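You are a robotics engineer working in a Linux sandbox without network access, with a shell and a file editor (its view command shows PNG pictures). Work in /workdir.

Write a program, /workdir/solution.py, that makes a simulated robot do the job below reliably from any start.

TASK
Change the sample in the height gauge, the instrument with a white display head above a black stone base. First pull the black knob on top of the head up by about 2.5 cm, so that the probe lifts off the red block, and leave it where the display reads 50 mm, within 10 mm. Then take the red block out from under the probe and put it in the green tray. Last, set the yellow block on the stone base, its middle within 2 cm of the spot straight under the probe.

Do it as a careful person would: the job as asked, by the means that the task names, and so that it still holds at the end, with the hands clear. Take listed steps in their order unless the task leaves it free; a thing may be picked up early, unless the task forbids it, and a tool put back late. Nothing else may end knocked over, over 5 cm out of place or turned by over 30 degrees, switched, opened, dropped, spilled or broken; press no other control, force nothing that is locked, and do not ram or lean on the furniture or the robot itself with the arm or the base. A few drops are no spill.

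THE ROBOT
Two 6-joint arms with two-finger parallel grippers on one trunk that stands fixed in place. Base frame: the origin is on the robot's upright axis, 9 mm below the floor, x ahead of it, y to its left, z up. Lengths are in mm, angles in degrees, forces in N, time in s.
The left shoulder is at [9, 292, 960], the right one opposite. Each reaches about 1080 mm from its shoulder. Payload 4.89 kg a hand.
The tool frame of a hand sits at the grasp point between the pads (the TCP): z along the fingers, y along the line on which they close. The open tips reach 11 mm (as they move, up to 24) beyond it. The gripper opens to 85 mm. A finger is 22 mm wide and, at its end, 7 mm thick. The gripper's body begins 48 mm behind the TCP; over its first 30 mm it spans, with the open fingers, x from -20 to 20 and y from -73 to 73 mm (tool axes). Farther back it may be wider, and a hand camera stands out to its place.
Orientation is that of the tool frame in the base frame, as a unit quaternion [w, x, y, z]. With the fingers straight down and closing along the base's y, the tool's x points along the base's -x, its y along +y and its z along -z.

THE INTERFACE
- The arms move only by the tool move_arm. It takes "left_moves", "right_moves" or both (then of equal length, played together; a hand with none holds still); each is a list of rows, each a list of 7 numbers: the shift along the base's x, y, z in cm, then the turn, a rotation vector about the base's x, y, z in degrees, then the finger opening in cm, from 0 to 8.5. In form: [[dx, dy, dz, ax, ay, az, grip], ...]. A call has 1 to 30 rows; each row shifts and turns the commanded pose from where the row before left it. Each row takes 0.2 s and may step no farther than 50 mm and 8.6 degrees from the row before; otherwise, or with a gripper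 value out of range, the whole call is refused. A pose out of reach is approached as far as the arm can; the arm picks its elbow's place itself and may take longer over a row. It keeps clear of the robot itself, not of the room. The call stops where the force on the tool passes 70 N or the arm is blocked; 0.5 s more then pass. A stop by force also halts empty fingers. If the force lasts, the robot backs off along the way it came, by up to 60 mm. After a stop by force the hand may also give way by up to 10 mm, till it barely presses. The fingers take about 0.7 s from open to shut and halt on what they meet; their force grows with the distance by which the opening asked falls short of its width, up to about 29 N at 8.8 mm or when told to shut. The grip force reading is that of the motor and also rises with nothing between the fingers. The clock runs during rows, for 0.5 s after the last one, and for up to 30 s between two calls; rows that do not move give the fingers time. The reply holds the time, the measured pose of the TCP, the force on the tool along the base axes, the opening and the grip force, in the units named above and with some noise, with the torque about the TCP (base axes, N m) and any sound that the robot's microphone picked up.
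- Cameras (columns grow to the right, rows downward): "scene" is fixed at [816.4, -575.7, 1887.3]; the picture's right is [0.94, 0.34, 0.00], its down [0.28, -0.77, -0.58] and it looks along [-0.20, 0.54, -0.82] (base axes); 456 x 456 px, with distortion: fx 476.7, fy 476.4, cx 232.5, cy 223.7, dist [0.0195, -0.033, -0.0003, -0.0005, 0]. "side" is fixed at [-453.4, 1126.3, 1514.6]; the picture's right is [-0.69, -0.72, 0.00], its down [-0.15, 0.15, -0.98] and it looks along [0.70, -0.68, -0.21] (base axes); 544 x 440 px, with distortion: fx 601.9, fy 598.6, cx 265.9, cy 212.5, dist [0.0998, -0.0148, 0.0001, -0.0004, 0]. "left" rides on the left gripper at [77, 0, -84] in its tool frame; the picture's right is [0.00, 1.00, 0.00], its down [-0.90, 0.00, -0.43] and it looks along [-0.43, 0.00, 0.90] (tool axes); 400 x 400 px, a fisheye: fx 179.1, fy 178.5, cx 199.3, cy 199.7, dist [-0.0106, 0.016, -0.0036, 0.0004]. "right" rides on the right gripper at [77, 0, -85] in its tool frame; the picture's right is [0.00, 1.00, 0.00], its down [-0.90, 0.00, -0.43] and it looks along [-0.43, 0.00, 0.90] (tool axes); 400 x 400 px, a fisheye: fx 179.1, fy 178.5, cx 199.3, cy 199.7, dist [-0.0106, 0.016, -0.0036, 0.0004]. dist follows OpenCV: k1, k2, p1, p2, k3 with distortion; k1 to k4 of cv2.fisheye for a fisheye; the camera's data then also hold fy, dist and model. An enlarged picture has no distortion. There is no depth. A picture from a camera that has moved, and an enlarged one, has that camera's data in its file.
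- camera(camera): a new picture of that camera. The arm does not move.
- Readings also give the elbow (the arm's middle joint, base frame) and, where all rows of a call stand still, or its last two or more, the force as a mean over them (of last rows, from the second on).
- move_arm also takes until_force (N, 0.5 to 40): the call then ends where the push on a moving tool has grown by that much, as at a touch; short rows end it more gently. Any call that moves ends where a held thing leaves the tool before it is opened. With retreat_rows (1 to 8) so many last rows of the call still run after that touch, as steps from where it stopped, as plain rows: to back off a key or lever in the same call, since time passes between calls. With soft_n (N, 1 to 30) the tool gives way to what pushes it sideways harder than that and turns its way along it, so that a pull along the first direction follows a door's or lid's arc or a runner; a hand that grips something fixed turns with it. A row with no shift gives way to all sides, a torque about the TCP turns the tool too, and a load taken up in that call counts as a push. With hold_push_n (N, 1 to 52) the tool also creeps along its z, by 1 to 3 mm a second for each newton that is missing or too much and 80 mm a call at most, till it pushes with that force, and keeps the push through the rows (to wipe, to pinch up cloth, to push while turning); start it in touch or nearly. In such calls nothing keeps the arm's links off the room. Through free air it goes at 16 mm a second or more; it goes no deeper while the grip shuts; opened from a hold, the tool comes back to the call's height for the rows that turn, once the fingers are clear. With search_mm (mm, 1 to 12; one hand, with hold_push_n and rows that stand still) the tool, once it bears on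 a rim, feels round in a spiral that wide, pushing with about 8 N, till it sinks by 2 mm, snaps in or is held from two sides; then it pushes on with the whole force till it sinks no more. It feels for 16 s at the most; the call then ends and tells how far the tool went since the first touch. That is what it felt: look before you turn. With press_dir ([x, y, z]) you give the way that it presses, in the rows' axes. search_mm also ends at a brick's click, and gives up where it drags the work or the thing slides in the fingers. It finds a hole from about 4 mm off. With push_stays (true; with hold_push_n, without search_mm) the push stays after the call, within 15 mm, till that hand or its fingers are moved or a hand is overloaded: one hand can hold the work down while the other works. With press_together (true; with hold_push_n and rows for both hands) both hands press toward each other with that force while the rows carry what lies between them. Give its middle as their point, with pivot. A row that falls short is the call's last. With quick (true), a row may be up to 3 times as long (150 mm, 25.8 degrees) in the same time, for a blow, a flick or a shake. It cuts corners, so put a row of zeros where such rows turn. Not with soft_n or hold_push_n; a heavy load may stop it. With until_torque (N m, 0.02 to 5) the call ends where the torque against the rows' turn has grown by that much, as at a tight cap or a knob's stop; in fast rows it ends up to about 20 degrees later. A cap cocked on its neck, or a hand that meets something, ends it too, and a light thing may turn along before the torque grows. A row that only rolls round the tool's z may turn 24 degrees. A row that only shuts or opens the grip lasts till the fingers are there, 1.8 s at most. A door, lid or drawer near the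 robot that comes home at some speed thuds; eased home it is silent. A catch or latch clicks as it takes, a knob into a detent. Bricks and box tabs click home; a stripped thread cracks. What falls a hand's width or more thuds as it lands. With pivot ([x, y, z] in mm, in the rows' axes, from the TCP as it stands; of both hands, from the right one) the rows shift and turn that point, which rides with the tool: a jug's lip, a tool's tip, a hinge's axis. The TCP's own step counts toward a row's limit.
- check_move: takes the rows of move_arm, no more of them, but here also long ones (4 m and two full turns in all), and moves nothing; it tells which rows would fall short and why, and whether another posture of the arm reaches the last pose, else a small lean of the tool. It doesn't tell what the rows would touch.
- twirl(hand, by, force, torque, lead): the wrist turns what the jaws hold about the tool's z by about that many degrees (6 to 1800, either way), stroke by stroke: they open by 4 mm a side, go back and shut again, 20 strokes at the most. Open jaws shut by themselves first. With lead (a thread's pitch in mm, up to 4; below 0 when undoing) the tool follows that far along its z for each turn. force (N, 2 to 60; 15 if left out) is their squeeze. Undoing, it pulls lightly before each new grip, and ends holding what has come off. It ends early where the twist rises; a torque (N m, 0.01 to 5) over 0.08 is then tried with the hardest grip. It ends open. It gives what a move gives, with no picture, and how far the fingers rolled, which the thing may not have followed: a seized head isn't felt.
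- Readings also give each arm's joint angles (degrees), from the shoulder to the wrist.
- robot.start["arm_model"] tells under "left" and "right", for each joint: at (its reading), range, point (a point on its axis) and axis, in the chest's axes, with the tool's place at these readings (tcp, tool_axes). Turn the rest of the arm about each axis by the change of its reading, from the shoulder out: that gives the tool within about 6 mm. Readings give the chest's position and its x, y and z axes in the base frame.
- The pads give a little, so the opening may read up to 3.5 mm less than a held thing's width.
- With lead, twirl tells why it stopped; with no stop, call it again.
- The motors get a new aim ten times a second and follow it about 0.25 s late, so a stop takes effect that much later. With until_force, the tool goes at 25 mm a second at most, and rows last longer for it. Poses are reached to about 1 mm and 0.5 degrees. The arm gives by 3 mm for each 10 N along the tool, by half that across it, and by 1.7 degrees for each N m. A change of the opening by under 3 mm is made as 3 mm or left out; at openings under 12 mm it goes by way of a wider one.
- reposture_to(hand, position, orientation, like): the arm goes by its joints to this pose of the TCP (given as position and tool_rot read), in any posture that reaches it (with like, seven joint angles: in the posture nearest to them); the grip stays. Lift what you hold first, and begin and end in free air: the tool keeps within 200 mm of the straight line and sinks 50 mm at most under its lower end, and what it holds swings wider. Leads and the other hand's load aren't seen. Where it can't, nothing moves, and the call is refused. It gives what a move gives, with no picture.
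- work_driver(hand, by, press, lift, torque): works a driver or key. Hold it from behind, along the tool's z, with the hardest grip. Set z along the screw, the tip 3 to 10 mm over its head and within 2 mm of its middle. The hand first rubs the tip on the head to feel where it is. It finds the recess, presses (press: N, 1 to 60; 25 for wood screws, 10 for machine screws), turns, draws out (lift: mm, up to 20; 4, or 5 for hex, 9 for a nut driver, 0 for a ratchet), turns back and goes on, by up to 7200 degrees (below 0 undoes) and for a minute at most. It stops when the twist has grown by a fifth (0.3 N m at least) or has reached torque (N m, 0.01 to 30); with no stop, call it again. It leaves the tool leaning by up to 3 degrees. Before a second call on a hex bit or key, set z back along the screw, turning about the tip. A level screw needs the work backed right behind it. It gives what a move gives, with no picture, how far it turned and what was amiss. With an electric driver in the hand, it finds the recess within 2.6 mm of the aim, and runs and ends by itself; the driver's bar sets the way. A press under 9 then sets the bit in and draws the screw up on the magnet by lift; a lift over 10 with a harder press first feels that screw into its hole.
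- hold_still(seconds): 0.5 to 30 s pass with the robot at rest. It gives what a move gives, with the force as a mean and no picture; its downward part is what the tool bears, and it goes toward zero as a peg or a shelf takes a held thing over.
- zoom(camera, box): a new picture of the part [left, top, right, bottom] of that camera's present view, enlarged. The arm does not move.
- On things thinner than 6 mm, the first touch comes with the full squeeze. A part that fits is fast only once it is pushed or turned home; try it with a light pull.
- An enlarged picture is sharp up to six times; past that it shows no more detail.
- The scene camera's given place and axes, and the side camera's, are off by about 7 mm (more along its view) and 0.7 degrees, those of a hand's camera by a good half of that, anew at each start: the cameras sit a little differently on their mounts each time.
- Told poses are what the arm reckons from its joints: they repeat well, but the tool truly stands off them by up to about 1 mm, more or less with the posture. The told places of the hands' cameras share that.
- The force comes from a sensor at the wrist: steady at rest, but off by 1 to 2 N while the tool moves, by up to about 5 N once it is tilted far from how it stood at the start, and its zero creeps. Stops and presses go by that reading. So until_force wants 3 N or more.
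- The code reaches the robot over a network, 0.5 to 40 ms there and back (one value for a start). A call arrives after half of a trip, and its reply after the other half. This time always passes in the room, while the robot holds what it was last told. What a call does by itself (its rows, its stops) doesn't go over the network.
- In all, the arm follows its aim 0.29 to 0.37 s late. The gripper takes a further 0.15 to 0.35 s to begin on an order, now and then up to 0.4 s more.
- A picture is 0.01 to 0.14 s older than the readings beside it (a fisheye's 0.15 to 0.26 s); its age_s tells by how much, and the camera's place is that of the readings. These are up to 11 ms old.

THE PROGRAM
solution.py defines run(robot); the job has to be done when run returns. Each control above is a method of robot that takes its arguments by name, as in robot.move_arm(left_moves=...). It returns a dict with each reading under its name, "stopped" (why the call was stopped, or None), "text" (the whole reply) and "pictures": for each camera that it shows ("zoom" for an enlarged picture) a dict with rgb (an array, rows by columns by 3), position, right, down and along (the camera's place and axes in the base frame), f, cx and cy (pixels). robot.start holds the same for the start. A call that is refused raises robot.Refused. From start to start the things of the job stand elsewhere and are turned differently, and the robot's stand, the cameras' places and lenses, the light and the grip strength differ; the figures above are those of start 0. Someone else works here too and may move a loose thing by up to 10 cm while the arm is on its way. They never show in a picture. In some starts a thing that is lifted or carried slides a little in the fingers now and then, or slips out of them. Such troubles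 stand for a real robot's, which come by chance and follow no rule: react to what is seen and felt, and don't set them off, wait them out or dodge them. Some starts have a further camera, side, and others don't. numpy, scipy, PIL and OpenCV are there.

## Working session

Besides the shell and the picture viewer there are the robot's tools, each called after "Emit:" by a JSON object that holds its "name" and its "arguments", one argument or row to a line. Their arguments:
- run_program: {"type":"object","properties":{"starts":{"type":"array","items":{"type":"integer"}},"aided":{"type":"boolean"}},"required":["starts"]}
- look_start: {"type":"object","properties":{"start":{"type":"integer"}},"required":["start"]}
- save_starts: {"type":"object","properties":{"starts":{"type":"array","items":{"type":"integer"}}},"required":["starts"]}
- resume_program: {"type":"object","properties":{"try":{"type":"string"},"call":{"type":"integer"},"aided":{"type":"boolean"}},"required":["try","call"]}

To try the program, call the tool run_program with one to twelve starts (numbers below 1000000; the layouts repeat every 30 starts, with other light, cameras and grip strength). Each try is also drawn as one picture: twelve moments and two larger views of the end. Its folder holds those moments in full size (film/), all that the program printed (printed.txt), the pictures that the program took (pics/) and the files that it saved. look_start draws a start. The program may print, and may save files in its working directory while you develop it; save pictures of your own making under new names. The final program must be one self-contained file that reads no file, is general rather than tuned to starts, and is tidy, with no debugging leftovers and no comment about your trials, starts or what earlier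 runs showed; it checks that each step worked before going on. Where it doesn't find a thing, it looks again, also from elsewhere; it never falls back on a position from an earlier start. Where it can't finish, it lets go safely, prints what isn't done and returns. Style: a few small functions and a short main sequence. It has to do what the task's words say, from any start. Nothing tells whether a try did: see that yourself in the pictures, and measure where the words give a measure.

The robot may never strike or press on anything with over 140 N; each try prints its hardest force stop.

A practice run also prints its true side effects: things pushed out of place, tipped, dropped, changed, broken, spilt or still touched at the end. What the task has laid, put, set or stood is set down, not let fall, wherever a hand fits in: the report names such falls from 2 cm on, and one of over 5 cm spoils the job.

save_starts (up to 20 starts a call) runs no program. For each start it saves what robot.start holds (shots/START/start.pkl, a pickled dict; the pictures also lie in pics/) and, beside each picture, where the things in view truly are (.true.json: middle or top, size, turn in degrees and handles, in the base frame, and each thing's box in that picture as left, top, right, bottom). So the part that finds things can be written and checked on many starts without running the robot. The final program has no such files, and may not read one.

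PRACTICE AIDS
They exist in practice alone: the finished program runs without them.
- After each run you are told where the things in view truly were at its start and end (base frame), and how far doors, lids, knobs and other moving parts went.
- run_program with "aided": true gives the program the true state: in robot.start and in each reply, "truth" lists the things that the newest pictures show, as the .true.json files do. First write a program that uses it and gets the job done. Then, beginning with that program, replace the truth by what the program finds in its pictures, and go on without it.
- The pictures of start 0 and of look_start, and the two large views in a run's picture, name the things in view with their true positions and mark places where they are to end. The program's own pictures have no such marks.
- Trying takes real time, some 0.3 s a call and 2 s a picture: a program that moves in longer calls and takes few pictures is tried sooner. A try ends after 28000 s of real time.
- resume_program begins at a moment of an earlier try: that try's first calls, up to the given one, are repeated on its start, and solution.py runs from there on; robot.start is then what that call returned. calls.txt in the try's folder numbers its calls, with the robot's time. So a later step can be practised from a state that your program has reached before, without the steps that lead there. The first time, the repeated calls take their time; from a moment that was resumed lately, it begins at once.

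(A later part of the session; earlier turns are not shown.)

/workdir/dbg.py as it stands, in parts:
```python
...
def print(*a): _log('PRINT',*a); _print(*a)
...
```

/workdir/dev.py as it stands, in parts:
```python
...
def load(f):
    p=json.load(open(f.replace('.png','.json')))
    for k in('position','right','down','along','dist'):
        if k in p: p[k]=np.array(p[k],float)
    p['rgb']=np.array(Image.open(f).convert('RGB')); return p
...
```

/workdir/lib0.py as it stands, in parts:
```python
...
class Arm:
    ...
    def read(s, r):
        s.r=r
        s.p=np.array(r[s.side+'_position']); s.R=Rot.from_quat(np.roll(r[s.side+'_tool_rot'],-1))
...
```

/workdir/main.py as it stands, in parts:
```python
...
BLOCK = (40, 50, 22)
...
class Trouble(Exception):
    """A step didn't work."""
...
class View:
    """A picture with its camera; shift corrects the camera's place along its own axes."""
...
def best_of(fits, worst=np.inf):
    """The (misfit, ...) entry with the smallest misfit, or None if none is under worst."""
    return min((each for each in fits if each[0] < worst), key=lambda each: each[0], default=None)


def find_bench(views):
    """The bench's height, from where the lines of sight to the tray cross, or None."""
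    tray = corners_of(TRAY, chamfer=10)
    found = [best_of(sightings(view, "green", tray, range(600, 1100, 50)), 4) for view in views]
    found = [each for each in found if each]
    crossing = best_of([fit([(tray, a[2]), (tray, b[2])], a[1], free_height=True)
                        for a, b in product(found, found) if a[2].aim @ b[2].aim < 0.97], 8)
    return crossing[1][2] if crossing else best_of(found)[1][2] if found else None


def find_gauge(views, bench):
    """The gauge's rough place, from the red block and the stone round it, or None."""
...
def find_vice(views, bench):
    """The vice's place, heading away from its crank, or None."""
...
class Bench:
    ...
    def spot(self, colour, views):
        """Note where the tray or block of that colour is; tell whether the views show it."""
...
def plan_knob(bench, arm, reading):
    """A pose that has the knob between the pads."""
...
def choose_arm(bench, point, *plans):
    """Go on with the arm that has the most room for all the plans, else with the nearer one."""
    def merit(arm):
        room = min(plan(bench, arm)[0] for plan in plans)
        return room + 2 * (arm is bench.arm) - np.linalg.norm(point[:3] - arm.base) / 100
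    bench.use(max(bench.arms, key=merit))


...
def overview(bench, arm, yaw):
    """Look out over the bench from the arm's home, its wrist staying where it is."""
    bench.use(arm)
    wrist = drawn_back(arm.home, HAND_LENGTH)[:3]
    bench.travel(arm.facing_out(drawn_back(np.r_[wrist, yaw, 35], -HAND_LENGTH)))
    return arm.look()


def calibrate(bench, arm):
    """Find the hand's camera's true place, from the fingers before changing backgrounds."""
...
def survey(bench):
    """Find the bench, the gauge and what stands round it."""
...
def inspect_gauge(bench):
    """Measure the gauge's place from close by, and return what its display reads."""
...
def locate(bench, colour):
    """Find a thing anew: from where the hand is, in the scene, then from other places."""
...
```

```bash
cd /workdir && sed -n 420,813p main.py
```

```text
            raise Trouble("the block slipped out of the fingers")
        if np.linalg.norm((self.pose - target)[:3]) > 6:
            raise Trouble(f"the {self.side} hand didn't get there: {stopped}")

    def set_grip(self, opening, **options):
        self.grip = opening
        self.send([[0, 0, 0, 0, 0, 0, opening / 10]] * 7, **options)

    def picture(self):
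        self.reply = self.robot.hold_still(seconds=0.5)
        return self.robot.camera(camera=self.side)["pictures"][self.side]

    def look(self):
        return View(self.picture(), self.camera_shift)

    def look_closer(self, view, point, radius):
        """An enlarged view of what lies within radius of a point in the present view."""
        half = radius * view.matrix[0, 0] / np.linalg.norm(point - view.eye)
        middle = view.pixels(point).clip(half, np.array(view.rgb.shape[1::-1]) - half)
        box = np.r_[middle - half, middle + half].round().astype(int).tolist()
        return View(self.robot.zoom(camera=self.side, box=box)["pictures"]["zoom"], self.camera_shift)


class Bench:
    """What is known of the things on the bench, and the arms that work among them."""

    def __init__(self, robot):
        self.robot = robot
        self.arms = [Arm(robot, "left"), Arm(robot, "right")]
        self.arm = self.height = self.gauge = self.vice = None
        self.things = {}

    def scene(self):
        return View(self.robot.camera(camera="scene")["pictures"]["scene"])

    def surface_under(self, point):
        if is_over(point, self.gauge, *STONE):
            return self.gauge[2]
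        if "green" in self.things and is_over(point, *self.things["green"]):
            return self.height + TRAY_FLOOR
        return self.height

    def spot(self, colour, views):
        """Note where the tray or block of that colour is; tell whether the views show it."""
        if colour == "green":
            sizes, chamfer, heights = [TRAY], 10, [self.height]
        else:
            sizes, chamfer = [BLOCK, *BLOCK_ON_EDGE], 4
            heights = [self.height, self.height + TRAY_FLOOR, self.gauge[2]]
        best = best_of([(misfit + (size in BLOCK_ON_EDGE)
                         + (size != TRAY and place[2] != self.surface_under(place)), Thing(place, size))
                        for view, size in product(views, sizes) for misfit, place, _ in
                        sightings(view, colour, corners_of(size, chamfer=chamfer), heights)], 4)
        if best:
            self.things[colour] = best[1]
        return best is not None

    def obstacles(self, ignore):
        """The (place, size, foot) boxes that an arm has to keep clear of."""
        boxes = []
        if self.gauge is not None:
            boxes += [(self.gauge, *box) for box in (STONE, HEAD, COLUMN, PROBE, KNOB)]
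        if self.vice is not None:
            boxes += [(self.vice, *box) for box in (*VICE, *VICE_CRANK)]
        for colour, (place, size) in self.things.items():
            if colour != ignore:
                boxes += [(place, *box) for box in (TRAY_WALLS if size == TRAY else [(size, 0)])]
        return boxes

    def room(self, arm, waypoints, opening=OPEN, ignore=None):
        """The least clearance or spare reach of an arm along the waypoints."""
        poses = np.r_[[waypoints[0]], steps(waypoints, 15)]
        centres, radii = arm.spheres(poses, opening)
        other, = (each for each in self.arms if each is not arm)
        boxes = self.obstacles(ignore) + [(other.home, (170, 170, 330), (-25, 0, -25))]
        return min(arm.joints(poses)[1].min(),
                   *((box_distance(centres, *box) - radii).min() for box in boxes))

    def use(self, arm):
        """Work with that arm from now on; the other one goes home."""
        if self.arm not in (None, arm):
            self.travel(self.arm.home)
        self.arm = arm

    def travel(self, target, ignore=None):
        """Take the working arm to a pose by the shortest way that leaves enough room."""
        arm, start = self.arm, self.arm.pose
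        wanted = min(AMPLE_ROOM * (1 if arm.held else 2),
                     *(self.room(arm, [end, end], arm.opening, ignore) - 2 for end in (start, target)))
        best_room, best_way = -np.inf, None
        for way in detours(start, target, climb_cost=4 if arm.held else 1):
            room = self.room(arm, way, arm.opening, ignore)
            if room > best_room + 1:
                best_room, best_way = room, way
            if best_room >= wanted:
                break
        if best_room < min(wanted, 0):
            raise Trouble(f"there is no free way for the {arm.side} arm")
        for pose in best_way[1:]:
            arm.reach(pose, pace=20 if arm.held else 35)


def detours(start, target, climb_cost):
    """Ways between two poses, straight or through shifted waypoints, the shortest first."""
    ways = [[start, target]]
    level = (-160, -70, 0, 70, 160)
    for shift, shares in product(product(level, level, (0, 25, 80, 180, 300)),
                                 ((0,), (0.5,), (1,), (0, 1))):
        ways.append([start, *(start + share * (target - start) + np.r_[shift, 0, 0]
                              for share in shares), target])
    return sorted(ways, key=lambda way: np.linalg.norm(
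        np.diff(way, axis=0) * (1, 1, climb_cost, 0, 0), axis=1).sum())


# ---------------------------------------------------------------- choosing poses

def choose(options):
    """(room, pose) for the best of (room, awkwardness, pose) options."""
    room, _, pose = max(options, key=lambda each: min(each[0], AMPLE_ROOM) - each[1])
    return min(room, AMPLE_ROOM), pose


def holding_pose(arm, point, yaw, tilt=BLOCK_TILT):
    """The pose in which the arm holds a block whose foot is at that point."""
    return arm.facing_out(shifted(np.r_[point[:3], yaw, tilt], *BLOCK_GRASP))


def plan_gauge_view(bench, arm):
    """A pose from which the hand's camera sees the stone and the display."""
    def option(turn, distance):
        pose = arm.facing_out(shifted(np.r_[bench.gauge + (0, 0, 0, turn), 45], -distance, 0, 230))
        return bench.room(arm, [pose, pose]) / 3, (abs(turn) + distance) / 20, pose
    return choose(option(*each) for each in product((0, -15, 15, -30, 30), (130, 170, 210)))


def plan_knob(bench, arm, reading):
    """A pose that has the knob between the pads."""
    def option(turn):
        place = bench.gauge + (0, 0, KNOB_OVER_TIP + reading, turn)
        pose = arm.facing_out(drawn_back(np.r_[place, KNOB_TILT], 6))
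        way = [drawn_back(pose, 70), pose, shifted(pose, up=WANTED_READING - reading)]
        return bench.room(arm, way), abs(turn) / 20, pose
    return choose(map(option, range(-60, 61, 15)))


def plan_grasp(bench, arm, colour):
    """A pose that has a block between the pads."""
    place = bench.things[colour].place

    def option(turn):
        pose = holding_pose(arm, place, place[3] + turn)
        awkwardness = (abs(pose[3] - arm.outward(pose)) + 2 * abs(wrap(pose[3] - bench.gauge[3]))) / 60
        return bench.room(arm, [drawn_back(pose, 75), pose], OPEN, colour), awkwardness, pose
    return choose(map(option, (0, 90, 180, 270)))


def plan_tray(bench, arm):
    """A pose in which the held block rests in the tray."""
    tray = bench.things["green"].place

    def option(ahead, left, turn, lean):
        point = world(tray, (ahead, left, TRAY_FLOOR))
        pose = holding_pose(arm, point, arm.outward(point) + turn, BLOCK_TILT + lean)
        room = bench.room(arm, [pose, shifted(pose, up=CARRY_HEIGHT)], BLOCK[1] + 16, "red")
        return room, np.hypot(ahead, 2 * left) / 15 + abs(turn) / 40 + abs(lean) / 3, pose
    return choose(option(*each) for each in
                  product(range(-40, 41, 20), (-20, 0, 20), range(-90, 91, 15), (0, -9)))


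def plan_stone(bench, arm):
    """A pose in which the held block rests under the probe."""
    def option(turn):
        pose = holding_pose(arm, bench.gauge, bench.gauge[3] + turn)
        return bench.room(arm, [drawn_back(pose, 75), pose], OPEN, "yellow"), abs(turn) / 15, pose
    return choose(map(option, range(-90, 91, 15)))


def choose_arm(bench, point, *plans):
    """Go on with the arm that has the most room for all the plans, else with the nearer one."""
    def merit(arm):
        room = min(plan(bench, arm)[0] for plan in plans)
        return room + 2 * (arm is bench.arm) - np.linalg.norm(point[:3] - arm.base) / 100
    bench.use(max(bench.arms, key=merit))


def feasible(plan, what):
    room, pose = plan
    if room < 0:
        raise Trouble(f"{what} is out of reach or hemmed in")
    return pose


# ---------------------------------------------------------------- the steps

def overview(bench, arm, yaw):
    """Look out over the bench from the arm's home, its wrist staying where it is."""
    bench.use(arm)
    wrist = drawn_back(arm.home, HAND_LENGTH)[:3]
    bench.travel(arm.facing_out(drawn_back(np.r_[wrist, yaw, 35], -HAND_LENGTH)))
    return arm.look()


def calibrate(bench, arm):
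    """Find the hand's camera's true place, from the fingers before changing backgrounds."""
    pictures = [bench.robot.start["pictures"][arm.side]]
    for turn in (-20, 20):
        arm.reach(arm.home + (0, 0, 0, turn, 0))
        pictures.append(arm.picture())
    arm.reach(arm.home)
    arm.camera_shift = camera_shift([View(picture) for picture in pictures], arm.home)
    return [View(picture, arm.camera_shift) for picture in pictures]


def survey(bench):
    """Find the bench, the gauge and what stands round it."""
    views = [View(bench.robot.start["pictures"]["scene"])]
    for arm in bench.arms:
        views += calibrate(bench, arm)
    left, right = bench.arms
    for lookout in (None, (left, 0), (right, 0), (right, -70), (left, 60)):
        if lookout:
            views.append(overview(bench, *lookout))
        bench.height = find_bench(views)
        bench.gauge = find_gauge(views, bench.height) if bench.height else None
        if bench.gauge is not None:
            break
    else:
        raise Trouble("the gauge, the red block and the tray aren't all to be seen")
    middle = (bench.gauge + bench.things["green"].place) / 2 if bench.spot("green", views) else bench.gauge
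    views += [overview(bench, arm, bearing(middle - arm.home[:4])) for arm in bench.arms]
    choose_arm(bench, bench.gauge, plan_gauge_view, lambda *both: plan_knob(*both, BLOCK[2]))
    reading = inspect_gauge(bench)
    bench.vice = find_vice(views[1:], bench.height)
    if bench.vice is None:
        bench.vice = find_vice(views[:1], bench.height)
    for colour in ("green", "yellow", "red"):
        bench.spot(colour, views[-2:]) or bench.spot(colour, views)
    return reading


def inspect_gauge(bench):
    """Measure the gauge's place from close by, and return what its display reads."""
    arm, stone = bench.arm, corners_of(*STONE)
    surroundings = corners_of(np.add(STONE[0], (80, 80, 0)), STONE[1])
    for nudge in ((0, 0, 0), (25, 0, 0), (-20, 15, 15), (20, -15, -10)):
        bench.travel(shifted(feasible(plan_gauge_view(bench, arm), "the gauge"), *nudge))
        view = arm.look()
        parts = [(stone, dark) for dark in darkest(view, world(bench.gauge, surroundings))]
        if not parts:
            continue
        gauge = fit(parts, bench.gauge)[1]
        close = arm.look_closer(view, world(gauge, DISPLAY), 50)
        for _ in range(2):
            window = find_display(close, gauge)
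            if window is None:
                break
            sight = Outline(close, unit(window - close.eye)[None])
            misfit, gauge = fit(parts + [(DISPLAY[None], sight)], gauge, free_height=True)
        else:
            reading = read_display(close, window, gauge[3])
            if reading is not None and misfit < 5:
                bench.gauge, bench.height = gauge, gauge[2] - STONE_HEIGHT
                return reading
    raise Trouble("the gauge's display can't be read")


def locate(bench, colour):
    """Find a thing anew: from where the hand is, in the scene, then from other places."""
    arm = bench.arm
    if bench.spot(colour, [arm.look()]) or bench.spot(colour, [bench.scene()]):
        return bench.things[colour]
    for turn in (0, -50, 50):
        view = overview(bench, arm, bearing(bench.gauge - arm.home[:4]) + turn)
        if bench.spot(colour, [view]) or bench.spot(colour, [bench.scene()]):
            return bench.things[colour]
    raise Trouble(f"nothing {colour} is to be seen")


def close_in(bench, colour, plan, stand_off):
    """Go to the stand-off of a planned pose, till a new look finds the thing where it was."""
    for _ in range(5):
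        before = bench.things[colour].place
        bench.travel(stand_off(feasible(plan(bench, bench.arm), f"the {colour} thing")))
        if same_place(before, locate(bench, colour).place):
            pose = feasible(plan(bench, bench.arm), f"the {colour} thing")
            bench.travel(stand_off(pose))
            return pose
    raise Trouble(f"the {colour} thing doesn't stay in one place")


def raise_probe(bench, reading):
    """Pull the knob till the display reads what is wanted."""
    arm = bench.arm
    pose = feasible(plan_knob(bench, arm, reading), "the knob")
    bench.travel(drawn_back(pose, 70))
    arm.reach(pose, until_force=8)
    arm.set_grip(0, soft_n=3)
    if abs(arm.opening - KNOB_WIDTH) < 7:
        arm.move(shifted(arm.pose, up=WANTED_READING - reading), pace=3)
    arm.set_grip(OPEN)
    arm.reach(drawn_back(arm.pose, 70))


def pick_up(bench, colour, destination):
    """Grasp a block with the arm that suits its destination too, and lift it."""
    def grasp(bench, arm):
        return plan_grasp(bench, arm, colour)

    choose_arm(bench, bench.things[colour].place, grasp, destination)
    arm = bench.arm
    pose = close_in(bench, colour, grasp, lambda pose: drawn_back(pose, 75))
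    place, size = bench.things[colour]
    if abs(wrap(pose[3] - place[3], 180)) > 45:
        size = (size[1], size[0], size[2])
    arm.reach(pose, until_force=8)
    arm.set_grip(0)
    if abs(arm.opening - size[1]) > 6:
        raise Trouble(f"the fingers missed the {colour} block")
    arm.held = Thing(bench.things.pop(colour).place, size)
    if np.linalg.norm((place - bench.gauge)[:2]) < 55:
        arm.reach(shifted(pose, up=8), pace=4)
        arm.reach(carried(bench, shifted(pose, ahead=-55)), pace=12)
    else:
        arm.reach(carried(bench, pose), pace=10)


def carried(bench, pose):
    """The pose, moved to the height at which a held block clears the tray and the stone."""
    return np.r_[pose[:2], bench.height + CARRY_HEIGHT + BLOCK_GRASP[2], pose[3:]]


def set_down(bench):
    """Lower the held block till it bears on something, let go and lift the hand off it."""
    arm = bench.arm
    gap = arm.pose[2] - BLOCK_GRASP[2] - bench.surface_under(arm.pose)
    arm.move(shifted(arm.pose, up=-gap - 8), pace=3, until_force=5)
    arm.set_grip(arm.held.size[1] + 16)
    arm.held = None
    arm.reach(shifted(arm.pose, up=4), pace=4)
    arm.reach(drawn_back(arm.pose, 40), pace=10)


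def red_into_tray(bench):
    if not bench.arm.held:
        locate(bench, "green")
        if is_over(locate(bench, "red").place, bench.things["green"].place, np.subtract(TRAY, 40)):
            return True
        pick_up(bench, "red", plan_tray)
    close_in(bench, "green", plan_tray, lambda pose: carried(bench, pose))
    set_down(bench)
    bench.travel(shifted(bench.arm.pose, ahead=-30, up=90))
    return False


def yellow_under_probe(bench):
    if not bench.arm.held:
        if np.linalg.norm((locate(bench, "yellow").place - bench.gauge)[:3]) < 10:
            return True
        pick_up(bench, "yellow", plan_stone)
    pose = feasible(plan_stone(bench, bench.arm), "the spot under the probe")
    bench.travel(carried(bench, shifted(pose, ahead=-55)))
    bench.arm.reach(shifted(pose, up=10), pace=12)
    set_down(bench)
    bench.arm.reach(drawn_back(bench.arm.pose, 50))
    return False


def persist(bench, step):
    """Repeat a step, also after trouble, till it finds that its aim is met."""
    last = "it didn't come right"
    for _ in range(8):
        try:
            if not bench.arm.held and bench.arm.grip != OPEN:
                bench.arm.set_grip(OPEN)
            if step(bench):
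                return
        except Trouble as trouble:
            print("Trying again:", trouble)
            last = trouble
    raise Trouble(last)


def run(robot):
    bench = Bench(robot)
    reading = survey(bench)
    for _ in range(4):
        if abs(reading - WANTED_READING) < 4:
            break
        raise_probe(bench, reading)
        reading = inspect_gauge(bench)
    persist(bench, red_into_tray)
    persist(bench, yellow_under_probe)
    print("The display reads", inspect_gauge(bench))
    bench.travel(bench.arm.home)
```

```bash
cd /workdir && cat dbg.py dev.py plan_test.py mont.py; ls; ls runs; nproc
```

```text
# ======== development log (appended for practice runs only)
import pickle as _pk, time as _tm
np.set_printoptions(precision=1, suppress=True, linewidth=200)
_LOG=[]; _T={}; _B=[]
def _log(*a): _LOG.append(' '.join(str(x) for x in a))
def _err(name, place, off):
    t=_T.get(name)
    if not t: return ''
    c=t.get('centre',t.get('top')); z=t['foot_top_z'][0] if 'foot_top_z' in t else c[2]
    return 'ERR '+str(np.r_[place[:2]-c[:2],place[2]-z,wrap(place[3]-t['yaw']-off,180)])
class _Spy:
    def __init__(s,r): s.r=r; s.start=r.start; s.Refused=r.Refused; s.n=0
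    def __getattr__(s,n):
        f=getattr(s.r,n)
        def g(**k):
            r=f(**k); s.n+=1
            for t in r.get('truth') or []: _T[t['name']]=t
            if n=='move_arm':
                h='left' if 'left_moves' in k else 'right'
                snd=[l for l in r['text'].split('\n') if 'sound' in l or 'heard' in l or 'short' in l]
                _log(f"#{s.n} t={r['clock']} {h} {len(k[h+'_moves'])}r",{a:b for a,b in k.items() if 'moves' not in a} or '',r[h+'_position'],'F',r[h+'_ft_force'],'o',r[h+'_opening'],'elb',r[h+'_joint angles'][3],(r['stopped'] or '')[:90],snd or '')
            elif n in('camera','zoom'): _log(f"#{s.n} {n} {k['camera']}")
            return r
        return g
def _wrap(name, after, cls=None):
    f=getattr(cls,name) if cls else globals()[name]
    def g(*a,**k):
        t=_tm.process_time(); r=f(*a,**k); after(r,_tm.process_time()-t,*a); return r
    g.__doc__=f.__doc__
    setattr(cls,name,g) if cls else globals().__setitem__(name,g)
_N={'red':('test block',90),'yellow':('marked drilling block',90),'green':('finished parts tray',0)}
_wrap('spot',lambda r,t,b,c,*a:_log('  spot',c,r,*( [b.things[c].place,b.things[c].size,_err(_N[c][0],b.things[c].place,_N[c][1])] if r else []),f'{t:.1f}s'),Bench)
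_wrap('inspect_gauge',lambda r,t,b:_log('  gauge',b.gauge,_err('height gauge anvil',b.gauge,90),'reading',r,70-_T['height gauge probe']['now'] if _T else ''))
for _n in('find_bench','find_gauge','find_vice','camera_shift','read_display'):
    _wrap(_n,lambda r,t,*a,_n=_n:_log('  '+_n,r,f'{t:.1f}s'))
for _n in('plan_gauge_view','plan_knob','plan_grasp','plan_tray','plan_stone'):
    _wrap(_n,lambda r,t,b,arm,*a,_n=_n:_log('  '+_n,arm.side,round(r[0],1),r[1],f'{t:.1f}s'))
_run=run
_print=print
def print(*a): _log('PRINT',*a); _print(*a)
def run(robot):
    try: _run(_Spy(robot))
    finally: open('log.txt','w').write('\n'.join(_LOG)+'\n')
import json, numpy as np, cv2, itertools
from PIL import Image
from lib0 import project, hd, UP
def load(f):
    p=json.load(open(f.replace('.png','.json')))
    for k in('position','right','down','along','dist'):
        if k in p: p[k]=np.array(p[k],float)
    p['rgb']=np.array(Image.open(f).convert('RGB')); return p
def ray(p,u,v):
    d=p['along']+(u-p['cx'])/p['f']*p['right']+(v-p['cy'])/p.get('fy',p['f'])*p['down']; return d/np.linalg.norm(d)
def drawbox(im,p,o,yaw,lo,hi,k=1,col=(255,0,255)):
    f,l=hd(yaw),hd(yaw+90)
    c=list(itertools.product(*zip(lo,hi)))
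    uv=(project(p,np.array([o+a*f+b*l+z*UP for a,b,z in c]))+.5)*k-.5
    for i in range(8):
        for b in(1,2,4):
            if not i&b: cv2.line(im,tuple(np.round(uv[i]).astype(int)),tuple(np.round(uv[i|b]).astype(int)),col,1,cv2.LINE_AA)
import pickle,glob
def truth(n):
    T={}
    for f in glob.glob(f'shots/{n}/pics/*.true.json'):
        T.update({x['name']:x for x in json.load(open(f))['things']})
    return T
def start(n): return pickle.load(open(f'shots/{n}/start.pkl','rb'))
def allstarts(): return sorted(int(d[6:]) for d in glob.glob('shots/*'))
from dev import start,truth,allstarts
from main import *
import time,sys
np.set_printoptions(precision=0,suppress=True,linewidth=200)
class R: pass
seen=set()
for n in allstarts():
    T=truth(n); r=R(); r.start=start(n); b=Bench(r)
    a=T['height gauge anvil']; b.gauge=np.r_[a['top'],a['yaw']+90]; b.height=b.gauge[2]-35
    key=tuple(np.round(b.gauge[:2]/5))
    if key in seen: continue
    seen.add(key)
    for c,(nm,off,sz) in {'red':('test block',90,BLOCK),'yellow':('marked drilling block',90,BLOCK),'green':('finished parts tray',0,TRAY)}.items():
        t=T[nm]; b.things[c]=Thing(np.r_[t['centre'][:2],t['foot_top_z'][0],t['yaw']+off],sz)
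    V=[View(r.start['pictures'][c]) for c in('scene','left','right')]
    b.vice=find_vice(V,b.height); z=find_bench(V)
    o=[n,'z',None if z is None else round(z-b.height),'V' if b.vice is not None else '-']; t=time.time()
    for arm in b.arms:
        P=[plan_gauge_view(b,arm),plan_knob(b,arm,23),plan_grasp(b,arm,'red'),plan_tray(b,arm),plan_grasp(b,arm,'yellow')]
        o+=['|',arm.side[0]]+[f"{max(p[0],-99):3.0f}/{wrap(p[1][3]-b.gauge[3]):<4.0f}"+('*' if p[1][4]<40 else ' ') for p in P]
    print(*o)
import sys
from PIL import Image, ImageDraw
out,cols,size=sys.argv[1],int(sys.argv[2]),int(sys.argv[3]); fs=sys.argv[4:]
m=Image.new('RGB',(cols*size,size*((len(fs)+cols-1)//cols)))
for j,f in enumerate(fs):
    im=Image.open(f).convert('RGB'); k=size/max(im.size); im=im.resize((int(im.width*k),int(im.height*k)),Image.LANCZOS)
    ImageDraw.Draw(im).text((3,3),f.replace('runs/','').replace('/pics',''),fill=(255,0,255))
    m.paste(im,(size*(j%cols),size*(j//cols)))
m.save(out)
dbg.py
dev.py
digits.py
digits.txt
lib0.py
main.py
mont.py
part1.py
pics
plan_test.py
runs
shots
solution.py
start0
summ.py
t.py
t2.py
003_start0
004_start0
005_start10
005_start19
005_start22
005_start23
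005_start4
005_start5
005_start9
2
```

```bash
cd /workdir && python3 mont.py /tmp/m.png 2 600 start0/pics/000_scene.png start0/pics/000_side.png start0/pics/000_left.png start0/pics/000_right.png; cat main.py dbg.py > solution.py
```

```text
(no output)
```

View /tmp/m.png

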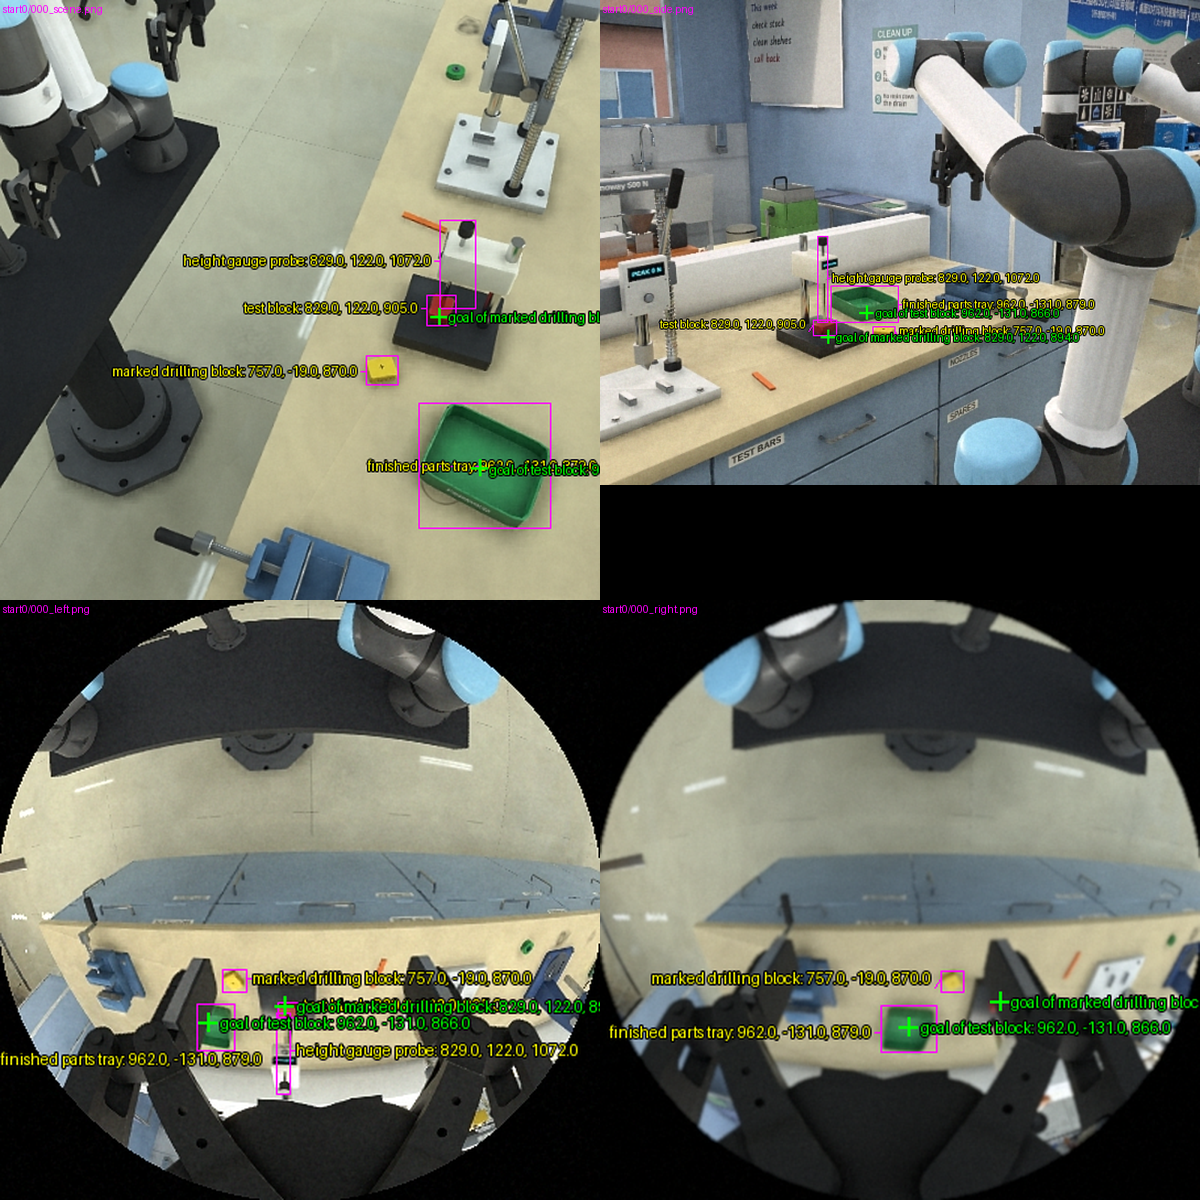

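```bash
cd /workdir && python3 - <<'E'
s=open('main.py').read()
s=s.replace('''    return crossing[1][2] if crossing else best_of(found)[1][2] if found else None
''','''    return crossing and crossing[1][2]
''')
a=s.index('def survey(bench):'); b=s.index('def inspect_gauge')
s=s[:a]+'''def survey(bench):
    """Find the bench, the gauge and what stands round it; return what the display reads."""
    left, right = bench.arms
    for arm in bench.arms:
        calibrate(bench, arm)
    views = []
    for yaws in ((-15, 15), (25, -25), (-50, 50), (60, -60)):
        views += [overview(bench, arm, yaw) for arm, yaw in zip(bench.arms, yaws)]
        scene = [bench.scene()]
        bench.height = find_bench(views + scene)
        bench.gauge = bench.height and find_gauge(views + scene, bench.height)
        if bench.gauge is not None:
            break
    else:
        raise Trouble("the gauge, the red block and the tray aren't all to be seen")
    choose_arm(bench, bench.gauge, plan_gauge_view, lambda *both: plan_knob(*both, BLOCK[2]))
    reading = inspect_gauge(bench)
    bench.vice = find_vice(views + scene, bench.height)
    for colour in ("green", "yellow", "red"):
        bench.spot(colour, views) or locate(bench, colour)
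    return reading


'''+s[b:]
open('main.py','w').write(s)
E
cat main.py dbg.py > solution.py
```

```text
(no output)
```

Emit:
{"name": "run_program", "arguments": {
  "starts": [0],
  "aided": true
}}

```text
start 0: the program crashed; ended at 74 s after 71 calls; force stops 0; side effects: none; picture: runs/007_start0/film.png
truly, at the start (base frame, mm): height gauge probe middle [829.0, 122.0, 1072.0], slid to 46.4 (shut 0.0, open 70.0); test block middle [829.0, 122.0, 905.0], turned -89.0 degrees; finished parts tray middle [962.0, -131.0, 879.0], turned -9.0 degrees; marked drilling block middle [757.0, -19.0, 870.0], turned 30.0 degrees; height gauge anvil top [829.0, 122.0, 894.0], turned -89.0 degrees
truly, at the end (base frame, mm): height gauge probe middle [829.0, 122.0, 1099.0], slid to 20.2 (shut 0.0, open 70.0); test block middle [829.0, 122.0, 905.0], turned -89.0 degrees; finished parts tray middle [962.0, -131.0, 879.0], turned -9.0 degrees; marked drilling block middle [757.0, -19.0, 870.0], turned 30.0 degrees; height gauge anvil top [829.0, 122.0, 894.0], turned -89.0 degrees; height gauge zero button middle [801.0, 122.0, 1055.0], slid to -0.0 (shut 0.0, open 3.0); height gauge middle [849.0, 122.0, 996.0], turned -89.0 degrees; test bar middle [746.0, 361.0, 862.0], turned -9.0 degrees; test bars drawer middle [792.0, 232.0, 721.0], slid to 0.0 (shut 0.0, open 340.0)
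truly, parts that move: height gauge probe slides from 0 (shut) to 70 (open) mm: 46.4 at the start, 20.2 to 46.6 on the way, 20.2 at the end; test bars drawer slides from 0 (shut) to 340 (open) mm: 0 at the start, 0 to 0 on the way, 0 at the end; height gauge zero button slides from 0 (shut) to 3 (open) mm: -0 at the start, -0 to -0 on the way, -0 at the end; bend tester lever turns from 0 (shut) to 70 (open) degrees: -0 at the start, -0 to -0 on the way, -0 at the end
Trying again: the red thing is out of reach or hemmed in
Trying again: the red thing is out of reach or hemmed in
Trying again: the red thing is out of reach or hemmed in
Trying again: the red thing is out of reach or hemmed in
Trying again: the red thing is out of reach or hemmed in
Trying again: the red thing is out of reach or hemmed in
Trying again: the red thing is out of reach or hemmed in
Trying again: the red thing is out of reach or hemmed in
Traceback (most recent call last):
  File "solution.py", line 853, in run
    try: _run(_Spy(robot))
         ~~~~^^^^^^^^^^^^^
  File "solution.py", line 806, in run
    persist(bench, red_into_tray)
    ~~~~~~~^^^^^^^^^^^^^^^^^^^^^^
  File "solution.py", line 795, in persist
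    raise Trouble(last)
<run_path>.Trouble: the red thing is out of reach or hemmed in
```

```bash
cd /workdir && head -90 runs/007_start0/log.txt | cut -c1-220
```

```text
#1 t=1.6 left 5r  [353.5, 160.2, 1304.2] F [0.4, -0.5, 0.3] o 85.1 elb 75.9  
#3 camera left
#4 t=4.8 left 8r  [353.5, 160.2, 1304.3] F [0.4, -0.8, -0.2] o 85.1 elb 75.9  
#6 camera left
#7 t=7.5 left 5r  [354.1, 160.3, 1303.3] F [0.4, -0.8, -0.2] o 85.1 elb 75.8  
  camera_shift [-6. -5. 10.] 0.1s
#8 t=9.2 right 5r  [352.4, -162.3, 1303.3] F [-0.7, 0.1, -0.1] o 85.1 elb 76.2  
#10 camera right
#11 t=12.4 right 8r  [352.4, -162.3, 1303.4] F [0.0, -0.1, -0.5] o 85.1 elb 76.3  
#13 camera right
#14 t=14.8 right 4r  [352.4, -162.3, 1303.4] F [-0.1, -0.1, -0.3] o 85.1 elb 76.2  
  camera_shift [4.5 3.  9. ] 0.1s
#15 t=17.2 left 8r  [486.7, 124.4, 1347.6] F [0.3, 0.5, -1.4] o 85.1 elb 85.5  
#17 camera left
#18 t=20.4 left 8r  [353.6, 159.8, 1303.3] F [0.9, -0.5, 0.6] o 85.1 elb 76.0  
#19 t=22.6 right 8r  [486.4, -126.3, 1347.7] F [0.0, 1.8, -2.3] o 85.1 elb 85.3  
#21 camera right
#22 camera scene
  find_bench 866.1549917179816 0.8s
  find_gauge [829.6 125.8 901.2   1.1] 0.2s
  plan_gauge_view left 16 [ 699.6  123.3 1131.2    1.1   45. ] 0.0s
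  plan_knob left 16 [ 824.4  125.7 1144.2    1.1   60. ] 0.0s
  plan_gauge_view right 16 [ 704.7   89.7 1131.2   16.1   45. ] 0.0s
  plan_knob right 16 [ 824.4  125.7 1144.2    1.1   60. ] 0.0s
  plan_gauge_view right 16 [ 704.7   89.7 1131.2   16.1   45. ] 0.0s
#23 t=27.4 right 11r  [704.2, 90.7, 1129.9] F [1.0, 2.6, -2.4] o 85.1 elb 76.5  
#25 camera right
#26 zoom right
  read_display 23.6 0.0s
  gauge [830.5 122.  895.1   0.8] ERR [ 1.5 -0.   1.1 -0.2] reading 23.6 23.6
  find_vice [ 786.  -410.7  860.1   -0.6] 0.2s
  spot green True [ 954.4 -128.5  860.1   -9.6] (179, 140, 40) ERR [-7.6  2.5  1.1 -0.6] 0.1s
  spot yellow True [752.4 -17.9 860.1 -60.4] (40, 50, 22) ERR [-4.6  1.1  1.1 -0.4] 0.5s
  spot red True [831.5 118.8 895.1  -1.8] (40, 50, 22) ERR [ 2.5 -3.2  1.1 -2.8] 0.4s
  plan_knob right 16 [ 825.3  121.9 1139.7    0.8   60. ] 0.0s
#27 t=31.4 right 5r  [764.9, 121.4, 1175.3] F [0.4, 2.5, -3.2] o 85.1 elb 59.8  
#28 t=34.7 right 3r {'until_force': 8} [825.5, 121.8, 1138.9] F [0.6, 3.7, -3.0] o 85.1 elb 50.7  
#29 t=37.5 right 7r {'soft_n': 3} [825.5, 121.8, 1139.2] F [-0.9, 3.1, -3.0] o 22.6 elb 50.5  
#30 t=39.9 right 9r  [825.5, 121.8, 1165.6] F [0.8, 4.8, -4.5] o 22.6 elb 47.7  
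#31 t=43.0 right 7r  [825.4, 121.8, 1165.9] F [0.6, 3.4, -3.3] o 85.1 elb 47.7  
#32 t=44.1 right 3r  [765.1, 120.6, 1200.3] F [0.8, 3.0, -3.1] o 85.1 elb 57.0  
  plan_gauge_view right 16 [ 705.4   86.5 1125.1   15.8   45. ] 0.0s
#33 t=45.8 right 5r  [705.4, 87.3, 1125.9] F [0.7, 2.3, -3.0] o 85.1 elb 77.4  
#35 camera right
#36 zoom right
  read_display 49.8 0.0s
  gauge [831.3 122.1 894.5   0.5] ERR [ 2.3  0.1  0.5 -0.5] reading 49.8 49.8
#38 camera right
  spot green True [ 965.7 -132.3  859.5  -10.2] (179, 140, 40) ERR [ 3.7 -1.3  0.5 -1.2] 0.0s
#40 camera right
  spot red True [830.2 122.4 894.5  -3.5] (40, 50, 22) ERR [ 1.2  0.4  0.5 -4.5] 0.2s
  plan_grasp left 16 [821.2 123.  921.5  -3.5  42. ] 0.0s
  plan_tray left 2.0 [ 917.3 -124.9  891.5   -2.2   42. ] 0.4s
  plan_grasp right 16 [821.2 123.  921.5  -3.5  42. ] 0.0s
  plan_tray right 16 [ 963.8 -141.1  891.5   77.6   42. ] 0.4s
  plan_grasp right 16 [821.2 123.  921.5  -3.5  42. ] 0.0s
#41 t=51.7 right 5r  [771.2, 125.8, 977.4] F [0.0, 2.1, -2.0] o 85.1 elb 61.6  
#43 camera right
  spot red True [865.  117.1 864.5  36.5] (40, 50, 22) ERR [ 36.   -4.9 -29.5  35.5] 0.2s
  plan_grasp right -12.0 [857.7 111.7 891.5  36.5  42. ] 0.0s
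PRINT Trying again: the red thing is out of reach or hemmed in
#45 camera right
  spot green True [ 964.9 -133.5  859.5  -12.6] (179, 140, 40) ERR [ 2.9 -2.5  0.5 -3.6] 0.0s
#47 camera right
  spot red True [865.  117.  864.5  36.7] (40, 50, 22) ERR [ 36.   -5.  -29.5  35.7] 0.2s
  plan_grasp left -12.0 [857.8 111.6 891.5  36.7  42. ] 0.0s
  plan_tray left 1.5 [ 916.9 -124.4  891.5   -2.2   42. ] 0.4s
  plan_grasp right -12.0 [857.8 111.6 891.5  36.7  42. ] 0.0s
  plan_tray right 16 [ 963.  -142.3  891.5   77.6   42. ] 0.4s
  plan_grasp right -12.0 [857.8 111.6 891.5  36.7  42. ] 0.0s
PRINT Trying again: the red thing is out of reach or hemmed in
#49 camera right
  spot green True [ 964.9 -133.5  859.5  -12.6] (179, 140, 40) ERR [ 2.9 -2.5  0.5 -3.6] 0.0s
#51 camera right
  spot red True [864.7 117.  864.5  37. ] (40, 50, 22) ERR [ 35.7  -5.  -29.5  36. ] 0.2s
  plan_grasp left -12.0 [857.5 111.6 891.5  37.   42. ] 0.0s
  plan_tray left 1.5 [ 916.9 -124.5  891.5   -2.2   42. ] 0.4s
  plan_grasp right -12.0 [857.5 111.6 891.5  37.   42. ] 0.0s
  plan_tray right 16 [ 963.  -142.3  891.5   77.6   42. ] 0.4s
  plan_grasp right -12.0 [857.5 111.6 891.5  37.   42. ] 0.0s
PRINT Trying again: the red thing is out of reach or hemmed in
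#53 camera right
  spot green True [ 964.9 -133.5  859.5  -12.5] (179, 140, 40) ERR [ 2.9 -2.5  0.5 -3.5] 0.0s
#55 camera right
  spot red True [864.8 117.  864.5  35.8] (40, 50, 22) ERR [ 35.8  -5.  -29.5  34.8] 0.2s
  plan_grasp left -12.0 [857.5 111.8 891.5  35.8  42. ] 0.0s
  plan_tray left 1.5 [ 916.9 -124.5  891.5   -2.2   42. ] 0.4s
  plan_grasp right -12.0 [857.5 111.8 891.5  35.8  42. ] 0.0s
  plan_tray right 16 [ 963.  -142.3  891.5   77.6   42. ] 0.4s
  plan_grasp right -12.0 [857.5 111.8 891.5  35.8  42. ] 0.0s
```

```bash
cd /workdir && ls runs/007_start0/pics | grep png | tr '\n' ' '; python3 mont.py /tmp/m.png 3 480 $(ls runs/007_start0/pics/*.png | sed -n '5p;7p;12p;14p;15p;18p')
```

```text
000_left.png 000_right.png 000_scene.png 000_side.png 003_left.png 007_left.png 011_right.png 015_right.png 020_left.png 025_right.png 026_scene.png 029_right.png 030_zoom.png 042_right.png 043_zoom.png 045_right.png 048_right.png 051_right.png 053_right.png 056_right.png 058_right.png 060_right.png 063_right.png 065_right.png 067_right.png 069_right.png 072_right.png 074_right.png 076_right.png 078_right.png 081_right.png 083_right.png 
```

View /tmp/m.png

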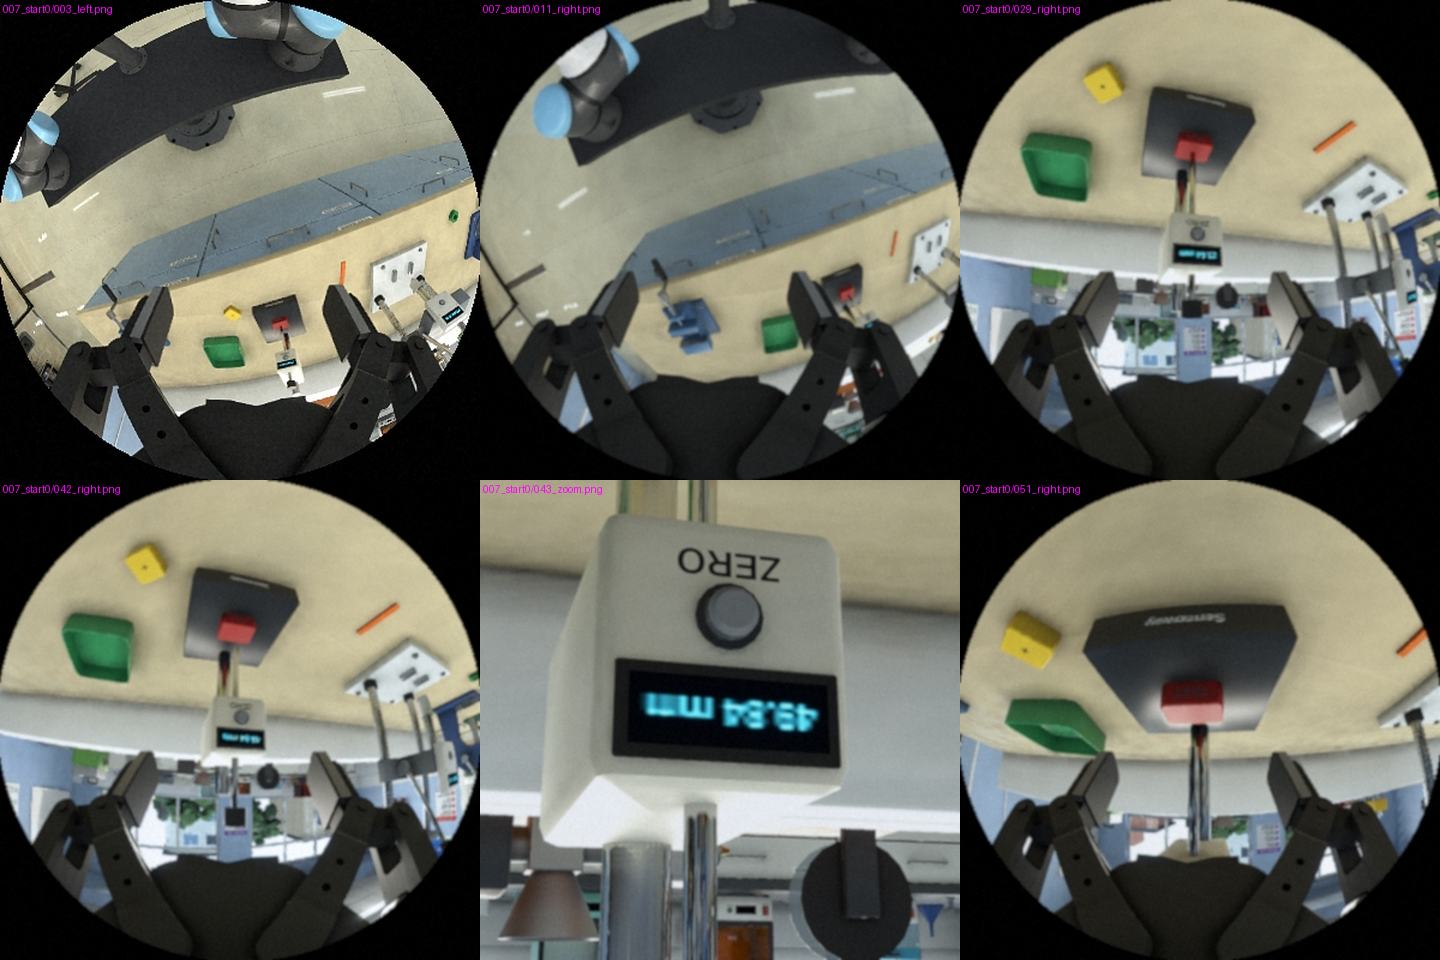

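```bash
cd /workdir && cat > t.py <<'E'
from dev import load
from main import *
import sys
np.set_printoptions(precision=2,suppress=True,linewidth=250)
p=load('runs/007_start0/pics/051_right.png'); v=View(p)
r,g,b=np.moveaxis(cv2.GaussianBlur(v.rgb,(0,0),.6),2,0)
s=(r-np.maximum(g,b)-abs(g-b))/(np.max([r,g,b],0)+10)
for y in range(162,225,3): print(y,p['rgb'][y,194],p['rgb'][y,200],s[y,164:226:5])
E
python3 t.py
```

```text
162 [27 27 28] [27 27 29] [-0.08 -0.04 -0.05 -0.05 -0.1  -0.08 -0.06 -0.07 -0.04 -0.11 -0.1  -0.05 -0.04]
165 [27 22 24] [29 23 26] [-0.05 -0.04 -0.04 -0.08 -0.    0.06  0.06  0.04  0.04  0.11  0.06 -0.02 -0.04]
168 [47 16 17] [49 15 14] [-0.02  0.02  0.26  0.39  0.48  0.51  0.51  0.53  0.55  0.55  0.54  0.04 -0.04]
171 [56 18 18] [58 17 17] [-0.02  0.23  0.63  0.65  0.6   0.56  0.58  0.57  0.61  0.64  0.66  0.14 -0.04]
174 [53 22 24] [57 22 21] [-0.03  0.38  0.63  0.58  0.55  0.41  0.43  0.46  0.46  0.64  0.64  0.19 -0.04]
177 [55 23 25] [53 22 25] [-0.04  0.44  0.65  0.53  0.52  0.38  0.43  0.35  0.41  0.63  0.66  0.24 -0.02]
180 [64 20 20] [65 20 22] [-0.01  0.48  0.63  0.51  0.55  0.52  0.59  0.58  0.55  0.61  0.66  0.22 -0.04]
183 [74 19 18] [73 18 16] [-0.02  0.51  0.64  0.6   0.62  0.64  0.64  0.65  0.65  0.64  0.63  0.23 -0.04]
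186 [118  53  50] [120  54  50] [-0.02  0.49  0.53  0.51  0.46  0.45  0.47  0.48  0.43  0.38  0.38  0.2  -0.03]
189 [197 138 133] [192 134 127] [-0.02  0.24  0.25  0.24  0.23  0.23  0.26  0.25  0.26  0.24  0.24  0.15 -0.04]
192 [201 143 138] [193 135 130] [-0.04  0.13  0.2   0.21  0.21  0.21  0.25  0.25  0.25  0.22  0.23  0.11 -0.04]
195 [202 145 141] [199 141 135] [-0.03  0.04  0.18  0.2   0.2   0.21  0.25  0.25  0.25  0.22  0.22  0.08 -0.04]
198 [204 148 142] [198 139 135] [-0.02 -0.01  0.17  0.18  0.19  0.21  0.24  0.26  0.24  0.22  0.2   0.06 -0.03]
201 [199 150 146] [192 140 135] [-0.04 -0.02  0.1   0.14  0.16  0.15  0.21  0.23  0.19  0.14  0.11  0.01 -0.04]
204 [70 56 53] [52 35 33] [-0.02 -0.04 -0.    0.01  0.01  0.01  0.14  0.27  0.11 -0.01 -0.01 -0.04 -0.03]
207 [15 17 18] [18 17 22] [-0.05 -0.04 -0.04 -0.04 -0.04 -0.05 -0.09 -0.16 -0.18 -0.03 -0.03 -0.04 -0.05]
210 [19 23 21] [29 17 20] [-0.07 -0.07 -0.07 -0.08 -0.07 -0.09 -0.14  0.19 -0.06 -0.1  -0.1  -0.1  -0.1 ]
213 [34 37 30] [48 21 21] [-0.11 -0.12 -0.13 -0.12 -0.11 -0.12 -0.19  0.44 -0.09 -0.12 -0.12 -0.13 -0.14]
216 [67 68 51] [64 25 23] [-0.13 -0.13 -0.13 -0.13 -0.11 -0.13 -0.22  0.52 -0.12 -0.14 -0.12 -0.13 -0.12]
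219 [93 93 66] [75 34 28] [-0.13 -0.13 -0.11 -0.12 -0.13 -0.13 -0.25  0.44 -0.14 -0.12 -0.13 -0.13 -0.12]
222 [78 80 61] [90 51 39] [-0.13 -0.13 -0.13 -0.13 -0.12 -0.12 -0.21  0.23 -0.14 -0.13 -0.13 -0.13 -0.13]
```

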